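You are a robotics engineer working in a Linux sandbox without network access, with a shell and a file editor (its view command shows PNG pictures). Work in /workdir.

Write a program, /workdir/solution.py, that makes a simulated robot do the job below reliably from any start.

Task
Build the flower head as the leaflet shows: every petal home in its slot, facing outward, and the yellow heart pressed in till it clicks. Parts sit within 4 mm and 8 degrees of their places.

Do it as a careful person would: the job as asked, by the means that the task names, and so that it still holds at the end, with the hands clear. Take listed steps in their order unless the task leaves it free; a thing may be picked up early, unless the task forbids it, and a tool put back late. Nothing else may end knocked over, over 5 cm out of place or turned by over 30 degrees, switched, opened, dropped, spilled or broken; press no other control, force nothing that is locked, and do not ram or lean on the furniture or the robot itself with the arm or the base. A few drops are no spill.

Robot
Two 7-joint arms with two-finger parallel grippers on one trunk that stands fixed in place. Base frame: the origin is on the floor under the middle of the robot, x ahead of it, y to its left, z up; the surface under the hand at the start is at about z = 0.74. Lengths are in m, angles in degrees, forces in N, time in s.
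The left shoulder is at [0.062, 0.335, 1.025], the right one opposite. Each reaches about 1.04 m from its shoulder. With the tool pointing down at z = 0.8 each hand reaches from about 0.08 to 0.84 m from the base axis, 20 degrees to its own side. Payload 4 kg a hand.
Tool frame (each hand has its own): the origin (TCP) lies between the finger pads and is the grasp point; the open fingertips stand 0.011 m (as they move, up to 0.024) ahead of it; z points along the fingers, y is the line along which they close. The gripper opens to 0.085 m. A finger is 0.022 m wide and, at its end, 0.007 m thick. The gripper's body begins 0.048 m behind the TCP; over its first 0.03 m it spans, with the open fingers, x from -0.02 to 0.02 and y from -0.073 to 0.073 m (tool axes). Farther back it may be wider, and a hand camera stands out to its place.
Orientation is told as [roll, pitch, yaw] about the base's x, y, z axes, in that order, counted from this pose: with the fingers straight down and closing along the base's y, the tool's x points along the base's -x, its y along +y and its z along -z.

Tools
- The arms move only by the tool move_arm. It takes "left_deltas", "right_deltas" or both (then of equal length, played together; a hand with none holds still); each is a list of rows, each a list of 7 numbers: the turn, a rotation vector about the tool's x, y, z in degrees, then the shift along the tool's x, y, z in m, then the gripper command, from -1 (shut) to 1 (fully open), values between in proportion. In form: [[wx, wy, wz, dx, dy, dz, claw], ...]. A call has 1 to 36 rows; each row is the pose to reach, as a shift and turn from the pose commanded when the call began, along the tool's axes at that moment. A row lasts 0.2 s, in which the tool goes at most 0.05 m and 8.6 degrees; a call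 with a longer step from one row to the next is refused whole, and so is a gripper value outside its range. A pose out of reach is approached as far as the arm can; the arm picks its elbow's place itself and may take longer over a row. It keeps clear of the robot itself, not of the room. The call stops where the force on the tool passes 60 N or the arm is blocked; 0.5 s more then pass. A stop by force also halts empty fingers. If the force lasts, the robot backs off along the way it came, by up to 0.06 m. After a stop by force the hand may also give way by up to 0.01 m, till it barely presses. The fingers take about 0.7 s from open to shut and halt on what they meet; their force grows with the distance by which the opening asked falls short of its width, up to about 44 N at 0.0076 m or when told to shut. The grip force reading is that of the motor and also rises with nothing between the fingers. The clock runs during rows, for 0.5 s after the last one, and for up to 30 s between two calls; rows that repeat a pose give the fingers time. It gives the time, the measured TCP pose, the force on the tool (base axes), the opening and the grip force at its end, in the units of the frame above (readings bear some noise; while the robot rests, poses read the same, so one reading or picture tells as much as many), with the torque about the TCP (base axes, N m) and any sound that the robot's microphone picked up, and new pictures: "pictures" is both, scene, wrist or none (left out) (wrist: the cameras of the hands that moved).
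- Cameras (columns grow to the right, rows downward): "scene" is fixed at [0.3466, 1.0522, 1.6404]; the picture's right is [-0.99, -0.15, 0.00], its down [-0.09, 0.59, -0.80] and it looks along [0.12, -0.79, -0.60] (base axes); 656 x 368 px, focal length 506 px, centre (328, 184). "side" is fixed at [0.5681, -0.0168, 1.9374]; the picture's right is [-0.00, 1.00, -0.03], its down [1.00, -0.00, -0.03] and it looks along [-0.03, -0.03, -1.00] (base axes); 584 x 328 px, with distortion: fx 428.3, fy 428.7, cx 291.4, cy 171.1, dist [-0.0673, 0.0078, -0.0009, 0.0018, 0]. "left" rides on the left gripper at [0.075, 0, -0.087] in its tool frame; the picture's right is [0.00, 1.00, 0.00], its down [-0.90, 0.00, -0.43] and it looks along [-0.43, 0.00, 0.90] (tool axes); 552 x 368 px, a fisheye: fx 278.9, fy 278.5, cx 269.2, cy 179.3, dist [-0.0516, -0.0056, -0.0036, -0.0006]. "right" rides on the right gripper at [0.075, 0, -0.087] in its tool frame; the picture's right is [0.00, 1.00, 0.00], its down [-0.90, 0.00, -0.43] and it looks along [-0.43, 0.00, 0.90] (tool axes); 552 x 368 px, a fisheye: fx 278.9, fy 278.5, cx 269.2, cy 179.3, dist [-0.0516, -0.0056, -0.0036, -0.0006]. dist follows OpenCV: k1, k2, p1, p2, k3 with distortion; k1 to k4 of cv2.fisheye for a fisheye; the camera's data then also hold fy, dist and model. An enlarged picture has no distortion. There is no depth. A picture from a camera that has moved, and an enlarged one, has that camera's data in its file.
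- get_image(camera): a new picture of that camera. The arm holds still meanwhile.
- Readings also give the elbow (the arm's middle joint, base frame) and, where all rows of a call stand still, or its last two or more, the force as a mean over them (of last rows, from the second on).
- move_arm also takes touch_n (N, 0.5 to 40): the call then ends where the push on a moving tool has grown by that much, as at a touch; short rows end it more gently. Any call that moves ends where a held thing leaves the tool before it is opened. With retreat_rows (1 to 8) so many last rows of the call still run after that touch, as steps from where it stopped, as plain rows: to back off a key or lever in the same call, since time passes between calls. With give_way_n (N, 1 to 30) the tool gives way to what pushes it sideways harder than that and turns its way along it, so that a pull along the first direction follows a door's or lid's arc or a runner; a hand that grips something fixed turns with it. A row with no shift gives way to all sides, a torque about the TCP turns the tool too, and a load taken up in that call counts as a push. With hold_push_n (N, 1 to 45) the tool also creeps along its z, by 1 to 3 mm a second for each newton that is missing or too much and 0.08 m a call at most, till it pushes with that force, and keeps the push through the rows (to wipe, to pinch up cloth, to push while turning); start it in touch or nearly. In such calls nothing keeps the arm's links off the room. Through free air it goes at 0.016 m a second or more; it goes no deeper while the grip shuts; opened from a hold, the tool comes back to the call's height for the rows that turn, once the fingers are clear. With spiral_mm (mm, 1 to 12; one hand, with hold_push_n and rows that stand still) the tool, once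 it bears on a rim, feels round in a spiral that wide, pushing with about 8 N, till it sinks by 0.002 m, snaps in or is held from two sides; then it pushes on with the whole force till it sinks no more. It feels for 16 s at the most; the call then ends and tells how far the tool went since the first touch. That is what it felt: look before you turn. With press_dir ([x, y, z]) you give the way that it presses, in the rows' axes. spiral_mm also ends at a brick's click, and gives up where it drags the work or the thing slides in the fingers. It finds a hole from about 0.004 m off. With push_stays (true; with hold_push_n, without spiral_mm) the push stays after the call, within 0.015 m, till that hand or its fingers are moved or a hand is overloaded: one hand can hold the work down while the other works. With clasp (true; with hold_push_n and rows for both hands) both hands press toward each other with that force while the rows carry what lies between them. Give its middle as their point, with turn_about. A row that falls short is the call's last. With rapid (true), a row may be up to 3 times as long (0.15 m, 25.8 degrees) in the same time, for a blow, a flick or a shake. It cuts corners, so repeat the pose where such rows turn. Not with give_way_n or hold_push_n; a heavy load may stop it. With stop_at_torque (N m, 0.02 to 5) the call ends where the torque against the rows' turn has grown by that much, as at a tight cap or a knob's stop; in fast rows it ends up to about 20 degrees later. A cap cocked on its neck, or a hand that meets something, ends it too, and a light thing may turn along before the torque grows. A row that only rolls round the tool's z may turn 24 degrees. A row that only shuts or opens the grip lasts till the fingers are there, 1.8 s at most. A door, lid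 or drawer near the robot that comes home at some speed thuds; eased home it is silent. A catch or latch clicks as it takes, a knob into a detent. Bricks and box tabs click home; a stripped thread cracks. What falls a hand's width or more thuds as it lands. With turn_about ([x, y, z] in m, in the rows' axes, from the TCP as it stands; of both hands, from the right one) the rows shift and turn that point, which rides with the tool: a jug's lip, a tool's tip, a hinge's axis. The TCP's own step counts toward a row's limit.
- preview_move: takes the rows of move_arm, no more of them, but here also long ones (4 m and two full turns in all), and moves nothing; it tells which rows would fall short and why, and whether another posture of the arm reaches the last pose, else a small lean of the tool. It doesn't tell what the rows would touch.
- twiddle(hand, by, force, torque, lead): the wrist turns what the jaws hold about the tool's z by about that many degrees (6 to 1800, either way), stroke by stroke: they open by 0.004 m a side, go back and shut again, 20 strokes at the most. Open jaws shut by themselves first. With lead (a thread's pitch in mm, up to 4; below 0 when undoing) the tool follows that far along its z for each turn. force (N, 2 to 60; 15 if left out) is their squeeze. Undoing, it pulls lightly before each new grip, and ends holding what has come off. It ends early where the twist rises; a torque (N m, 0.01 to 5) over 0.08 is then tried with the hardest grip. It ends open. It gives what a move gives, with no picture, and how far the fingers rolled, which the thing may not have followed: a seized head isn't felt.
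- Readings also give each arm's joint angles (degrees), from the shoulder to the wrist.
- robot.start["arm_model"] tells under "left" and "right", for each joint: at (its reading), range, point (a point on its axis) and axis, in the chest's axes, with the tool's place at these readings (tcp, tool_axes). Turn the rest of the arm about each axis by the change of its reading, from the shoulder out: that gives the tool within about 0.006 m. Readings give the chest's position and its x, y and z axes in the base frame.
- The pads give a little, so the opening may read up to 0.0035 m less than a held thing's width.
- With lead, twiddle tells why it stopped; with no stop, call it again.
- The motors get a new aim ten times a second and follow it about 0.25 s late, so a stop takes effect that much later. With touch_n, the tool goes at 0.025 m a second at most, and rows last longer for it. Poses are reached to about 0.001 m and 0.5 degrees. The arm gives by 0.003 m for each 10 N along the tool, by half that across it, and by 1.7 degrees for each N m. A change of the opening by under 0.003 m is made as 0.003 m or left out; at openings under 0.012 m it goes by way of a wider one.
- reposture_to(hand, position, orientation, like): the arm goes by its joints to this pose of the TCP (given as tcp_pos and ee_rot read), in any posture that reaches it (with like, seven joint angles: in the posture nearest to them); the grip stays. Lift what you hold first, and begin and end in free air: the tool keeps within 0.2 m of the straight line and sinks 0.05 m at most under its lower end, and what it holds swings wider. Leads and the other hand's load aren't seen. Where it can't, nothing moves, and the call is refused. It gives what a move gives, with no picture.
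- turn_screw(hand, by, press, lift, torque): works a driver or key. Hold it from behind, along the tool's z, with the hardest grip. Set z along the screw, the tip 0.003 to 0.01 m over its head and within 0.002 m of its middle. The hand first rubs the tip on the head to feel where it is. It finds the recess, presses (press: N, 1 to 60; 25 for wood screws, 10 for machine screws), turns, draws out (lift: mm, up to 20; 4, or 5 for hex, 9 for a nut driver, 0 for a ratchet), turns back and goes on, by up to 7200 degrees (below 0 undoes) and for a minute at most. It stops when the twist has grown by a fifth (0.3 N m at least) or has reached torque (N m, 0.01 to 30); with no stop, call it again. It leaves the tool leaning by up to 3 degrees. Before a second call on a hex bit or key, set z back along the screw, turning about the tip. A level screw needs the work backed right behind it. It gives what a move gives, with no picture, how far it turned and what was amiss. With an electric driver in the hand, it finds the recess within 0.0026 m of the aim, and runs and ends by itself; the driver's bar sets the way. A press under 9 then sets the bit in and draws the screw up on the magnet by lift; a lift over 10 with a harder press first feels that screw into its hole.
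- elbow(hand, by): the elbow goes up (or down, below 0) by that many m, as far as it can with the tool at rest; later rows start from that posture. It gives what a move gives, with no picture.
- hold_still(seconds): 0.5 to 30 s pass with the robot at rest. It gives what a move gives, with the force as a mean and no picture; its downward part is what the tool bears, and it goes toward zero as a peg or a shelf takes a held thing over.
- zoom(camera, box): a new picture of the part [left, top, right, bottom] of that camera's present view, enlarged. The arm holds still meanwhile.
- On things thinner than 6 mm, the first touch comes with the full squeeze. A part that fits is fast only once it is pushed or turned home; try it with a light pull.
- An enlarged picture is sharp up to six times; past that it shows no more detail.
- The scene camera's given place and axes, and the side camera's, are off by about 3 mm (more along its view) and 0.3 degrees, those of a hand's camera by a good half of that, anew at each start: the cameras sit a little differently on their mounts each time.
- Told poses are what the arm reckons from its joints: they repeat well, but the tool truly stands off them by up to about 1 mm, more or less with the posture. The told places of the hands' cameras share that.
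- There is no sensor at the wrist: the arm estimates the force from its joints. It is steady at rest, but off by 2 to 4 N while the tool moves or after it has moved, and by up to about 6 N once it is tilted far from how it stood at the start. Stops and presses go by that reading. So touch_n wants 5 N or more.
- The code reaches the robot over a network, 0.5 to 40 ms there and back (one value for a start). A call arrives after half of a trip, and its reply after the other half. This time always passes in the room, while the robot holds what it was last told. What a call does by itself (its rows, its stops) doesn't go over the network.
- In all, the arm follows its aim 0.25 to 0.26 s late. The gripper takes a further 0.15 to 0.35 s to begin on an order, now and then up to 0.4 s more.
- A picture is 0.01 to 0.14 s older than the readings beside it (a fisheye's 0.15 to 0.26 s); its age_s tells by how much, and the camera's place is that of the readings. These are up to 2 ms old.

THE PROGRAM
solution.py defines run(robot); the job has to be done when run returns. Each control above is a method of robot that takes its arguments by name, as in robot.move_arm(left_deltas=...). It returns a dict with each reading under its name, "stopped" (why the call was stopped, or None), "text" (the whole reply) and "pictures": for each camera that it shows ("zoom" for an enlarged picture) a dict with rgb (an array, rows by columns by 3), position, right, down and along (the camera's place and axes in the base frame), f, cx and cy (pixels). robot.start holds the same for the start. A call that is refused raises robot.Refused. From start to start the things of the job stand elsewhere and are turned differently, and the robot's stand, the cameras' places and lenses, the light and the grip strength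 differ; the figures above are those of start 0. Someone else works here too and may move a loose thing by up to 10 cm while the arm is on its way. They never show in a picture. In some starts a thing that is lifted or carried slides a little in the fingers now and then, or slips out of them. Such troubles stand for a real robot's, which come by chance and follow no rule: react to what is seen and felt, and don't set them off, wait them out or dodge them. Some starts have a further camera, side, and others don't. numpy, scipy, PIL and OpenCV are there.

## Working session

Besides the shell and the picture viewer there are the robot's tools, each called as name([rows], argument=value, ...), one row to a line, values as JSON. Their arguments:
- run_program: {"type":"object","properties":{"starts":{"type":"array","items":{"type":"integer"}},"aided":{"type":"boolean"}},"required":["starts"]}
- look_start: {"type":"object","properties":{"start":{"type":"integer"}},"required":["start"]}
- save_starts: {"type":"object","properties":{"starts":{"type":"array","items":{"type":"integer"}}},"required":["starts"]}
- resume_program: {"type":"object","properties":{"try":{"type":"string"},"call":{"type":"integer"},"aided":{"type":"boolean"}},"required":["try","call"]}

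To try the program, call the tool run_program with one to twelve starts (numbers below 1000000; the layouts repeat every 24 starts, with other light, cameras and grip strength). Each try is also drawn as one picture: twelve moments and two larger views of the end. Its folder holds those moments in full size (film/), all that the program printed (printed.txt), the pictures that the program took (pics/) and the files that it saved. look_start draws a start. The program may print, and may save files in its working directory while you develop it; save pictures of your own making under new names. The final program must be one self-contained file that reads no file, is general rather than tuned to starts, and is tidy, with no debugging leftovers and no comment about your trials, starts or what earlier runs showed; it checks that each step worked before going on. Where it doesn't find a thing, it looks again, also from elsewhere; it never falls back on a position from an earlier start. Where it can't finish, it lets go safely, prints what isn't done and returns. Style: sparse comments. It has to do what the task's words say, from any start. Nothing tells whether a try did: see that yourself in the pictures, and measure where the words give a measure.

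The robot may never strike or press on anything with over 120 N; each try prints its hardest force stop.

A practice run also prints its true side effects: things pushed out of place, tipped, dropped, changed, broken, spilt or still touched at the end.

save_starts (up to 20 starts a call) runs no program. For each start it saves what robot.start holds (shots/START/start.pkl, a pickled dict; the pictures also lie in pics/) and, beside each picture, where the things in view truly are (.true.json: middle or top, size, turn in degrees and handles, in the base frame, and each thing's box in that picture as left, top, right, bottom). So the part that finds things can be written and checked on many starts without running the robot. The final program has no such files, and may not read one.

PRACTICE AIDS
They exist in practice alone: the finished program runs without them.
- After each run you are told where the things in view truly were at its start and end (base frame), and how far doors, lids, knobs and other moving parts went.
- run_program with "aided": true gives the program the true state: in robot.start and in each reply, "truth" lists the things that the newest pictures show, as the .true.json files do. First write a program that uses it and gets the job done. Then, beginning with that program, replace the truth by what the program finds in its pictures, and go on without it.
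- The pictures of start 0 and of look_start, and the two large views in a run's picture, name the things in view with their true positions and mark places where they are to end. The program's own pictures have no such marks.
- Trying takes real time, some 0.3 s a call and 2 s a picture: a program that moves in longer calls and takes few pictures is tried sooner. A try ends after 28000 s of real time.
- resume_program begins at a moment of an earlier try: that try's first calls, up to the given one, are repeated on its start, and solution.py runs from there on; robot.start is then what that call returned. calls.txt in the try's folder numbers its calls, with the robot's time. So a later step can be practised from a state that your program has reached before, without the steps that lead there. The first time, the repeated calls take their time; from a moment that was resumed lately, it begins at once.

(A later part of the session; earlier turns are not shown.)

```bash
cd /workdir; cat src/f_rig.py src/c_world.py
```

```text
# ---------------------------------------------------------------- moving and looking

TRAVEL_LEVELS = (0.93, 1.0, 1.06, 1.12)


class Setback(Exception):
    """A step didn't go as planned, so the table has to be looked at anew."""


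class NoWay(Setback):
    """A hand can't get where it should; nothing on the table has changed."""


def upright(x, y, z, lean=0, bearing=0):
    """A tool pose with the camera on the far side and the fingers leaning forward."""
    return shift(x, y, z) @ turn("ZYZ", bearing, -lean, 180) @ DOWN


def at_least(tool, level):
    return raised(tool, max(0, level - tool[2, 3]))


class Rig:
    """The robot's moves and pictures, with the state of its arms kept up to date."""

    def __init__(self, robot):
        self.robot, self.world = robot, World()
        self.arms = [Arm(name, robot.start) for name in ("left", "right")]
        self.reply, self.clicked = robot.start, False

    def partner(self, arm):
        return self.arms[arm is self.arms[0]]

    def read(self, arm, reply, aim):
        self.reply = reply
        self.clicked |= any(sound in str(reply.get("heard")) for sound in ("snap", "click"))
        for each in self.arms:
            each.read(reply)
        arm.aim = arm.tool if reply["stopped"] else aim
        if arm.held and arm.opening == 0 and arm.width < 0.3 * arm.grip.width:
            arm.held = None
            raise Setback("a part slipped out of the fingers")
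        return reply["stopped"]

    def move(self, arm, *goals, step=0.04, rest=0, **options):
        """Goes straight from goal to goal; tells why it was stopped, if it was."""
        poses = []
        for start, goal in zip((arm.aim, *goals), goals):
            delta = difference(start, goal)
            count = int(max(norm(delta[:3]) / step, np.degrees(norm(delta[3:])) / 7) + 1)
            poses += [moved(start, *np.split(delta * (n + 1) / count, 2)) for n in range(count)]
        poses += poses[-1:] * rest
        for first in range(0, len(poses), 24):
            chunk = poses[first:first + 24]
            deltas = [difference(np.eye(4), inv(arm.aim) @ pose) for pose in chunk]
            rows = [[*np.degrees(d[3:]).tolist(), *d[:3].tolist(), 2 * arm.opening / OPEN - 1]
                    for d in deltas]
            reply = self.robot.move_arm(**{f"{arm.name}_deltas": rows}, **options)
            if self.read(arm, reply, chunk[-1]):
                return reply["stopped"]
        return None

    def glide(self, arm, *goals, **options):
        """A move through free air, which has to arrive."""
        stopped = self.move(arm, *goals, **options)
        distance, angle = apart(arm.tool, goals[-1])
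        if stopped or distance > 6 * MM or angle > 4:
            raise Setback(f"the {arm.name} hand didn't arrive: {stopped or 'out of reach'}")

    def fingers(self, arm, opening):
        arm.opening = float(opening)
        self.move(arm, arm.aim)

    def trim(self, arm, goal):
        """A short move that also takes out what the arm has fallen short of its aim."""
        arm.aim = arm.tool
        self.glide(arm, goal, step=0.01)

    def view(self, arm, picture):
        partner = self.partner(arm)
        links = partner.forward(partner.joints)[1][:-len(HAND_BALLS), :3]
        return View(picture, arm.mount, [(a.tool, round(a.width, 3)) for a in self.arms], links)

    def look(self, arm, points=None):
        """A picture from that hand's camera, enlarged round the points if any are given."""
        if points is None:
            picture = self.robot.get_image(camera=arm.name)["pictures"][arm.name]
        else:
            axes = dict(zip(("right", "down", "along", "position"), (arm.tool @ CAMERA)[:3].T))
            lens = View({**arm.lens, **axes}, arm.mount)
            pixels, limits = lens.project(points), np.array(lens.size[::-1])
            size = np.clip(np.ptp(pixels, axis=0).max() + 24, 92, limits.min())
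            corner = np.clip((pixels.min(0) + pixels.max(0) - size) / 2, 0, limits - size)
            box = np.r_[corner, corner + size].tolist()
            picture = self.robot.zoom(camera=arm.name, box=box)["pictures"]["zoom"]
        return self.view(arm, picture)

    def obstacles(self):
        clouds = [self.world.fixed_cloud(), *(thing.cloud for thing in self.world.things)]
        return cKDTree(thin(np.concatenate(clouds), 0.008))

    def routes(self, arm, goal, then):
        """Lists of poses with postures: straight up, across by the joints, to above the goal."""
        home = np.array([0.4, 0.27 * arm.side, 0])
        for pull, level in product((0, 0.3, 1), TRAVEL_LEVELS):
            heights = (*np.arange(level, 0.88, -0.02), 0)
            ups = ((pose := at_least(arm.aim, z), arm.nearest(pose, arm.joints)) for z in heights)
            overs = ((pose := at_least(goal, z), arm.reach(pose, goal, *then)[1]) for z in heights)
            route = [next((stop for stop in stops if stop[1] is not None), None)
                     for stops in (ups, overs)]
            route[0] = route[0] or (arm.aim, arm.joints)
            if route[1] is None:
                return
            for n, (pose, joints) in enumerate(route[:] if pull else (), 1):
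                via = at_least(moved(pose, (home - pose[:3, 3]) * [pull, pull, 0]), level + 0.03)
                route.insert(n, (via, arm.nearest(via, joints)))
            yield [stop for stop in route if stop[1] is not None]

    def travel(self, arm, goal, *then, patient=True, opening=None):
        """Brings the tool to the goal in a posture that also suits the poses after it."""
        partner, obstacles = self.partner(arm), self.obstacles()
        for attempt in range(1 + patient):
            if attempt:
                self.park(partner)
            avoid = partner.body(partner.joints)
            for route in self.routes(arm, goal, then):
                postures = np.array([joints for _, joints in route])
                ahead = [arm.nearest(pose, postures[-1]) for pose in (goal, *then)]
                postures = np.r_[postures, ahead[:1]]
                way = np.array([arm.body(q) for a, b in zip(postures, postures[1:])
                                for q in np.linspace(a, b, int(np.abs(b - a).max() / 4) + 2)])
                room = obstacles.query(way[..., :3])[0] - way[..., 3]
                needed = np.clip(room[[0, -1 if then else 0]].min(0) - 0.003, -0.01, 0.012)
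                if ball_gap(np.concatenate([*way, *map(arm.body, ahead)]), avoid) < 0.025:
                    if patient and not attempt:
                        break
                elif (room > needed).all() and self.follow(arm, route):
                    if opening and not arm.held and opening != arm.opening:
                        self.fingers(arm, opening)
                    return self.glide(arm, goal, rest=1)
        raise NoWay(f"no way for the {arm.name} hand")

    def follow(self, arm, route):
        if apart(route[0][0], arm.aim)[0] > 5 * MM:
            self.glide(arm, route[0][0])
        return all(self.swing(arm, pose, joints) for pose, joints in route[1:])

    def swing(self, arm, pose, joints, splits=3):
        """Goes to that posture by the joints, in shorter legs where the whole is refused."""
        angles = Rotation.from_matrix((pose @ DOWN)[:3, :3]).as_euler("xyz", degrees=True)
        try:
            reply = self.robot.reposture_to(hand=arm.name, position=pose[:3, 3].tolist(),
                                            orientation=angles.tolist(), like=joints.tolist())
        except self.robot.Refused:
            halfway = (arm.joints + joints) / 2
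            return (splits > 0 and self.swing(arm, arm.forward(halfway)[0], halfway, splits - 1)
                    and self.swing(arm, pose, joints, splits - 1))
        if self.read(arm, reply, pose):
            raise Setback(f"the {arm.name} hand was stopped: {reply['stopped']}")
        return True

    def park(self, arm):
        place = upright(0.25, 0.56 * arm.side, 1.08, 0, 40 * arm.side)
        if apart(arm.aim, place)[0] > 0.01:
            self.travel(arm, place, patient=False)


# ---------------------------------------------------------------- finding things

BOARD_HALF = np.array([0.1825, 0.4425])
STAND_HEIGHT = 0.0165
STANDS = np.array([  # on the board, from its middle (mm): petals' stands, then the heart's
    *product((-112, 1, 114), (324, 418)), (114, 230), *product((26, 126), (-179, -268, -357)),
    *product((-61,), (-191, -271, -351)), (-136, -231), (-136, -311), (-100, 204)]) * MM
STAND_KINDS = np.repeat((LARGE, MEDIUM, SMALL, HEART), [ring[0] for ring in RINGS]).tolist()
LEAFLET_HALF_WIDTH, LEAFLET_LENGTH, LEAFLET_LEAN = 0.21, 0.308, 30
LEAFLET_DRAWINGS = (("green", 152, 210, 32), ("petal", 50, 205, 36), ("petal", -50, 205, 38),
                    ("petal", -151, 205, 38), ("petal", 151, 68, 35), ("petal", 26, 85, 48),
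                    ("petal", -126, 72, 47))
AREA_X, AREA_Y = (0.17, 1.0), (-0.7, 0.7)


def agreement(views, images, points, least=1):
    """The mean of the images at these points, over the views that see them."""
    total, count = np.zeros((2, *points.shape[:-1]), np.float32)
    for view, image in zip(views, images):
        pixels = view.project(points)
        seen = sample(view.clear, pixels)
        total += seen * sample(image, pixels)
        count += seen
    return total / np.maximum(count, least)


def climb(score, start, steps, rounds=4):
    """Grid search round the best so far, with ever finer steps."""
    best = np.array(start, float)
    pattern = grid(*[np.arange(-2, 3)] * len(best)).reshape(-1, len(best))
    for n in range(rounds):
        options = best + pattern * steps / 2 ** n
        scores = score(options)
        best = options[scores.argmax()]
    return best, scores.max()


def placed(options, points):
    """The points, for each option of x, y and bearing in degrees."""
    angle = np.radians(options[:, 2:])
    x, y, z = points.T
    return np.stack([options[:, :1] + x * np.cos(angle) - y * np.sin(angle),
                     options[:, 1:2] + x * np.sin(angle) + y * np.cos(angle), z + 0 * angle], -1)


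def probe_score(views, probes, options):
    return sum(weight * agreement(views, [v.masks[colour] for v in views],
                                  placed(options, points)).mean(1)
               for colour, points, weight in probes)


def find_board(views):
    plane = grid(np.arange(*AREA_X, 0.005), np.arange(*AREA_Y, 0.005), [BOARD_Z])[:, :, 0]
    wood = agreement(views, [v.masks["wood"] - 0.5 * v.masks["grey"] for v in views], plane)
    share = uniform_filter(wood, tuple((BOARD_HALF / 0.0025).astype(int)), mode="constant")
    if share.max() < 0.3:
        return None
    probes = []
    for margin, weight in ((-6, 1), (-2, 1), (2, -1), (6, -1)):
        corners = rectangle(*(BOARD_HALF + margin * MM), BOARD_Z)
        probes.append(("wood", np.linspace(corners, np.roll(corners, 1, 0), 30).reshape(-1, 3),
                       weight))
    start = [*plane.reshape(-1, 3)[share.argmax(), :2], 0]
    (x, y, bearing), _ = climb(lambda o: probe_score(views, probes, o), start, (0.005, 0.005, 2))
    return shift(x, y, BOARD_Z) @ turn("z", bearing)


def find_leaflet(views, board):
    """The frame of the sheet behind the board: y along its lower edge, z up its face."""
    sheet = shift(z=TABLE_Z) @ turn("y", LEAFLET_LEAN)
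    probes, blank = [], []
    for colour, y, z, radius in LEAFLET_DRAWINGS:
        ring = [(circle(r, 0, 8)[:, ::-1] + [0, y, z]) * MM for r in (radius - 9, radius + 16)]
        probes.append((colour, apply(sheet, ring[0]), 1 / 7))
        blank.append(apply(sheet, ring[1]))
    probes.append(("grey", np.concatenate(blank), 1))
    options = grid(board[0, 3] + np.arange(0.17, 0.35, 0.015),
                   board[1, 3] + np.arange(-0.24, 0.25, 0.02), np.arange(-24, 25, 6)).reshape(-1, 3)
    starts = options[np.argsort(-probe_score(views, probes, options))[:3]]
    (x, y, bearing), score = max((climb(lambda o: probe_score(views, probes, o), start,
                                        (0.008, 0.008, 3), 3) for start in starts),
                                 key=lambda found: found[1])
    return shift(x, y) @ turn("z", bearing) @ sheet if score > 1.1 else None


def resting(kind, attitude):
    """The part in that attitude with its lowest point at height 0 and its middle at x = y = 0."""
    shape = SHAPES[kind]
    x, y, _ = apply(attitude, shape.middle)
    return shift(-x, -y, -apply(attitude, shape.cloud)[:, 2].min()) @ attitude


def attitudes(kind, unusual):
    lying = LYING_PITCH[kind]
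    if kind == HEART:
        return [turn("y", pitch) for pitch in ((30, 55, 105, 135, 180) if unusual else (0, lying))]
    if not unusual:
        return [turn("y", pitch) for pitch in (2.5, lying - 15, lying, lying + 20)]
    return [turn("XY", roll, pitch) for roll in (-70, -35, 0, 35, 70)
            for pitch in range(0, 360, 30 if abs(roll) < 50 else 60)]


def best_views(views, point):
    """The views that see the point, near and steep ones first."""
    return sorted((view for view in views if view.sees(point)),
                  key=lambda view: norm(view.eye - point) / unit(view.eye - point)[2] ** 2)[:7]


def paleness(thing, views):
    ratios = []
    for view in views:
        area = cv2.erode(view.draw(thing), np.ones((3, 3))) & view.clear & view.masks["petal"]
        red, green, blue = view.picture["rgb"][area > 0].T.astype(float)
        ratios.append((green + blue) / (2 * red + 1))
    ratios = np.concatenate(ratios)
    return np.median(ratios) if len(ratios) else 0.0


class World:
    """What is known of the table: fixed things, the hub, seated parts and loose parts."""

    def __init__(self):
        self.board = self.leaflet = self.hub = None
        self.seated, self.loose = {}, []
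        self.attempts = Counter()  # for each seat and each place on the board
        room = grid(np.arange(0.2, 1, 0.02), np.arange(-0.8, 0.8, 0.02), np.arange(0.86, 1.01, 0.02))
        self.clutter = room[room[..., 2] < 0.87 + (room[..., 0] - 0.62).clip(0)]

    @property
    def things(self):
        return [self.hub, *self.seated.values(), *self.loose] if self.hub else []

    def others(self, thing):
        return [other for other in self.things if other is not thing]

    def seat_pose(self, kind, index):
        return self.hub.pose @ seat(kind, index)

    def seated_part(self, kind, index):
        return Thing(kind, self.seat_pose(kind, index) @ turn("y", SEATED_PITCH[kind]), sunk=True)

    def free_seats(self, kind):
        return [index for index in range(RINGS[kind][0]) if (kind, index) not in self.seated]

    def all_found(self):
        counts = Counter(thing.kind for thing in self.things)
        return all(counts[kind] == ring[0] for kind, ring in enumerate(RINGS))

    def on_board(self, points, margin=0.0):
        local = apply(inv(self.board), points)
        return (np.abs(local[..., :2]) < BOARD_HALF + margin).all(-1)

    def floor(self, points):
        return np.where(self.on_board(points, 2 * MM), BOARD_Z, TABLE_Z)

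    def stand_places(self):
        return apply(self.board, np.c_[STANDS, np.full(len(STANDS), STAND_HEIGHT)])

    def fixed_cloud(self):
        if self.board is None:
            return self.clutter
        stand = skin(np.array([rectangle(half, half * 0.66, z)[[0, 1, 2, 3, 0]] for half, z in (
            (0.016, 0), (0.016, STAND_HEIGHT), (0, STAND_HEIGHT))]), 3 * MM)
        ring = skin(np.array([circle(radius, z) for radius, z in (
            (0.0145, 0), (0.0145, STAND_HEIGHT), (0, STAND_HEIGHT))]), 3 * MM)
        pieces = [(ring if n == len(STANDS) else stand) + [x, y, 0]
                  for n, (x, y) in enumerate(STANDS, 1)]
        corners = rectangle(*BOARD_HALF, 0)
        pieces.append(np.linspace(corners, np.roll(corners, 1, 0), 200).reshape(-1, 3))
        pieces = [apply(self.board, np.concatenate(pieces)), self.clutter]
        if self.leaflet is not None:
            half = LEAFLET_HALF_WIDTH + 0.012
            face = grid([-0.008], np.arange(-half, half + MM, 0.012),
                        np.linspace(0.01, LEAFLET_LENGTH + 0.012, 28)).reshape(-1, 3)
            face = apply(self.leaflet, face)
            sides = [face[rows] * [1, 1, share] + UP * TABLE_Z * (1 - share)
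                     for rows in (slice(28), slice(-28, None)) for share in np.arange(0, 1, 0.06)]
            pieces += [face, *sides]
        return np.concatenate(pieces)

    def hide_leaflet(self, views):
        if self.leaflet is None:
            return
        face = grid([0], np.linspace(-1, 1, 9) * (LEAFLET_HALF_WIDTH - 0.01),
                    np.linspace(0.015, LEAFLET_LENGTH, 7))[0]
        for view in views:
            mask, points = np.zeros(view.size, np.uint8), apply(self.leaflet, face)
            ahead = (points - view.eye) @ view.camera[:3, 2] > 0.02
            pixels = view.project(points)
            for i, j in product(range(8), range(6)):
                if ahead[i:i + 2, j:j + 2].all():
                    fill(mask, pixels[i:i + 2, j:j + 2].reshape(4, 2))
            view.clear &= 1 - mask

    def place_hub(self, pose):
        for thing in self.seated.values():
            thing.pose = pose @ inv(self.hub.pose) @ thing.pose
        self.hub.pose = pose

    def match_hub(self, views, others, leeway, reaches, **options):
        """The hub's pose by its slots and by the petals that were seated last, and its merit."""
        hub, seated = replace(self.hub), list(self.seated.values())
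        riders = [thing for thing in seated if thing.kind < HEART][-7:]
        match = fit(hub, views, [*seated, *others], leeway, reaches, riders=riders, **options)
        return hub.pose, match

    def fit_hub(self, views, others=(), mount=None):
        """Refines the hub's pose; False, with nothing changed, where it isn't there."""
        pose, match = self.match_hub(views, others, (5, 5, 0.3, 0.1, 0.1, 2), (5, 3, 2, 1, 1),
                                     mount=mount)
        if match.support > 0.55:
            self.place_hub(pose)
        return match.support > 0.55

    def find_hub(self, views):
        top = RINGS[SMALL][2] + BOARD_Z
        plane = grid(np.arange(*AREA_X, 0.003), np.arange(*AREA_Y, 0.003), [top])[:, :, 0]
        green = agreement(views, [v.masks["green"] for v in views], plane, min(2, len(views)))
        green = cv2.GaussianBlur(green, (0, 0), 4 if self.seated else 12)
        probes = []
        for kind in (LARGE, MEDIUM, SMALL, HEART):
            free = [seat(kind, index) for index in self.free_seats(kind)]
            if free:
                rims = [apply(pose, circle(9.5 * MM, BOARD_Z, 4) @ turn("z", 45)[:3, :3])
                        for pose in free]
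                slots = [apply(pose, [[0, y * MM, BOARD_Z] for y in (-4, 0, 4)]) for pose in free]
                probes += [("green", np.concatenate(slots), -1), ("green", np.concatenate(rims), 1),
                           ("petal", np.concatenate(slots), -1)]
        for (kind, index), thing in self.seated.items():
            probes += [(colour, apply(seat(kind, index), points[::3]) + UP * BOARD_Z, weight / 3)
                       for colour, points, weight in thing.shape.probes]
        probes = [(colour, np.concatenate([p for c, p, w in probes if (c, w) == (colour, weight)]),
                   weight * sum((c, w) == (colour, weight) for c, _, w in probes))
                  for colour, weight in dict.fromkeys((c, w) for c, _, w in probes)]
        found = []
        for _ in range(3):
            seed = plane.reshape(-1, 3)[green.argmax()]
            green[norm(plane - seed, axis=2) < 0.03] = 0
            near = [view for view in views if view.sees(seed)]
            near = sorted(near, key=lambda view: -unit(view.eye - seed)[2])[:3]
            if not near:
                break
            steps = np.arange(-0.012, 0.0121, 0.004)
            options = grid(seed[0] + steps, seed[1] + steps, np.arange(0, 360, 4)).reshape(-1, 3)
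            for start in options[np.argsort(-probe_score(near, probes, options))[:3]]:
                found.append(climb(lambda o: probe_score(near, probes, o), start,
                                   (0.002, 0.002, 2), 2))
        before = self.hub
        for (x, y, bearing), _ in sorted(found, key=lambda entry: -entry[1])[:3]:
            self.hub = self.hub or Thing(HUB, np.eye(4))
            was = self.hub.pose
            self.place_hub(shift(x, y, BOARD_Z) @ turn("z", bearing))
            if self.fit_hub(best_views(views, self.hub.middle)):
                return True
            self.place_hub(was)
        self.hub = before
        return False

    def evidence(self, views, colour, known):
        """1 where the colour shows unexplained, 0.5 where a known thing may hide it."""
        images = []
        for view in views:
            hidden = grow(view.cover([t for t in known if t.kind != HUB]), 1)
            shown = view.masks[colour].astype(np.float32)
            shown[(view.draw(self.hub) > 0) & (shown == 0)] = 0.3
            images.append(np.where(hidden, np.float32(0.5), shown))
        return images

    def guesses(self, views, seed, kinds, known, unusual):
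        """The likeliest poses of a part whose middle lies near the seed."""
        step = np.array([3, 3, 4]) * MM
        base = float(self.floor(seed))
        levels = [base] if seed[2] < BOARD_Z + 0.075 else np.arange(-0.045, 0, 0.012) + seed[2]
        low = np.r_[seed[:2] - 36 * step[:2], levels[0] - 2 * step[2]]
        space = low + grid(np.arange(73), np.arange(73), np.arange(40)) * step
        strides = np.array([73 * 40, 40, 1])
        colours = {colour for kind in kinds for colour, _, _ in SHAPES[kind].probes}
        fields = {colour: agreement(views, self.evidence(views, colour, known), space).ravel()
                  for colour in colours}
        nudges = grid(np.arange(-6, 7, 2), np.arange(-6, 7, 2), [0]).reshape(-1, 3)
        bearings = np.c_[np.tile(seed[:2], (24, 1)), np.arange(24) * 15]
        found = []
        for kind, level in product(kinds, levels):
            for attitude in attitudes(kind, unusual):
                pose = shift(z=level) @ resting(kind, attitude)
                scores = 0
                for colour, points, weight in SHAPES[kind].probes:
                    cells = np.rint((placed(bearings, apply(pose, points)) - low) / step) @ strides
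                    cells = cells.astype(int)[:, None] + (nudges @ strides)[:, None]
                    scores = scores + weight * fields[colour].take(cells, mode="clip").mean(2)
                best = scores.max(1)
                peaks = np.flatnonzero((best >= np.roll(best, 1)) & (best >= np.roll(best, -1)))
                for n in peaks[np.argsort(-best[peaks])[:2]]:
                    x, y = seed[:2] + (nudges[scores[n].argmax()] * step)[:2]
                    found.append((best[n], Thing(kind, shift(x, y) @ turn("z", 15 * n) @ pose)))
        return [thing for _, thing in sorted(found, key=lambda entry: -entry[0])]

    def in_slot(self, thing):
        slots = [self.seat_pose(thing.kind, index)[:3, 3] for index in self.free_seats(thing.kind)]
        gap = norm(np.array([*self.stand_places(), *slots]) - thing.pose[:3, 3], axis=1).min()
        return thing.pose[2, 2] > 0.95 and gap < 0.012

    def fit_part(self, thing, views, others, reaches, leeway=(10, 10, 6, 15, 15, 15)):
        """Refines a part's pose and tells how well the pictures bear it out, from 0 to 1."""
        thing.sunk = thing.sunk or self.in_slot(thing)
        match = fit(thing, views, others, leeway, reaches)
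        if thing.kind == HEART:
            x, y, z = thing.pose[:3, 2]
            thing.pose = shift(*thing.pose[:3, 3]) @ turn(
                "ZY", *np.degrees([np.arctan2(y, x), np.arccos(np.clip(z, -1, 1))]))
        if match.count < 20 or min(thing.pose[2, 3], thing.middle[2] + 0.01) < TABLE_Z - 3 * MM:
            return 0.0
        return match.support * filled(thing, views, others) ** 2

    def identify(self, views, seed, kinds, known):
        views = best_views(views, seed)[:4]
        near = [t for t in known if norm(t.middle - seed) < 0.25]
        best, best_score = None, 0.45
        for unusual in (False, True) if views else ():
            for thing in self.guesses(views, seed, kinds, near, unusual)[:8]:
                score = self.fit_part(thing, views, near, (9, 7, 5, 3, 2, 2))
                if score > best_score and thing.kind != HEART:
                    pale = paleness(thing, views)
                    score *= 1 - 0.4 * ((pale > 0.45) != (thing.kind == SMALL))
                if score > best_score:
                    best, best_score = thing, score
                if best_score > 0.85:
                    return best
            if best_score > 0.7:
                break
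        return best

    def find_parts(self, views):
        """Lists the loose parts anew, and keeps what else is coloured as clutter."""
        self.loose = []
        for kind, place in zip(STAND_KINDS, self.stand_places()):
            pose = moved(self.board @ turn("ZY", -90, 2.5), place - self.board[:3, 3])
            thing = Thing(kind, pose, True)
            near = best_views(views, thing.middle)
            if near and filled(thing, near, self.things) > 0.6 and self.fit_part(
                    thing, near, self.things, (5, 3, 2, 2), (4, 4, 2, 3, 3, 3)) > 0.6:
                self.loose.append(thing)
        step = 0.005
        space = grid(np.arange(*AREA_X, step), np.arange(*AREA_Y, step),
                     np.arange(0.757, 0.93, 0.014))
        from_hub = norm(space[..., :2] - self.hub.pose[:2, 3], axis=-1)
        usable = (space[..., 2] < 0.835) | (from_hub < 0.15)
        pixels = [view.project(space[usable]) for view in views]
        seen = np.array([sample(view.clear, at) for view, at in zip(views, pixels)])
        for colour, kinds in (("yellow", [HEART]), ("petal", [LARGE, MEDIUM, SMALL])):
            tried = np.zeros(space.shape[:2], bool)
            for _ in range(40):
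                images = self.evidence(views, colour, self.things)
                values = np.array([sample(image, at) for image, at in zip(images, pixels)]) * seen
                fresh = (values == 1).sum(0)
                field = np.zeros(usable.shape, np.float32)
                field[usable] = fresh * (fresh >= 2) * (values.sum(0) >= 0.62 * seen.sum(0)) * (
                    ((values == 0) & seen).sum(0) <= 0.2 * seen.sum(0))
                depth = distance_transform_edt(field.max(2) > 0) * ~tried
                if depth.max() * step < 0.011:
                    break
                depth += cv2.GaussianBlur(depth, (0, 0), 2)
                i, j = np.unravel_index(np.argmax(depth * ~tried), depth.shape)
                column = field[max(i - 3, 0):i + 4, max(j - 3, 0):j + 4].sum((0, 1))
                seed = space[i, j, column.argmax()]
                tried |= norm(space[:, :, 0, :2] - seed[:2], axis=2) < 0.02
                thing = self.identify(views, seed, kinds, self.things)
                if thing:
                    self.loose.append(thing)
        for thing in list(self.loose):
            near = best_views(views, thing.middle)
            if self.fit_part(thing, near, self.others(thing), (3, 2, 2)) < 0.4:
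                self.loose.remove(thing)
        self.settle_board()
        self.find_clutter(views)

    def settle_board(self):
        """Standing petals show more exactly than the board's edges where the stands are."""
        feet = np.array([t.pose[:3, 3] for t in self.loose if t.sunk and t.kind != HEART])
        if len(feet) < 4:
            return
        for _ in range(2):
            stands = self.stand_places()
            misses = feet - stands[norm(feet[:, None] - stands, axis=2).argmin(1)]
            arms = np.cross(UP, feet - misses - self.board[:3, 3])
            rows = np.c_[np.tile(np.eye(2), (len(feet), 1)), arms[:, :2].ravel()]
            x, y, angle = np.linalg.solve(rows.T @ rows + 0.01 * np.eye(3),
                                          rows.T @ misses[:, :2].ravel())
            self.board = moved(self.board, (x, y, 0), angle * UP)

    def find_clutter(self, views):
        space = grid(np.arange(AREA_X[0], 1.1, 0.01), np.arange(-0.85, 0.75, 0.01),
                     np.arange(0.775, 1.04, 0.012))
        images = [grow(view.masks["petal"] | view.masks["green"], 2)
                  & (1 - grow(view.cover(self.things), 5)) for view in views]
        solid = agreement(views, images, space, 3) > 0.85
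        solid = np.maximum.accumulate(solid[..., ::-1], 2)[..., ::-1]
        self.clutter = space[solid]
```

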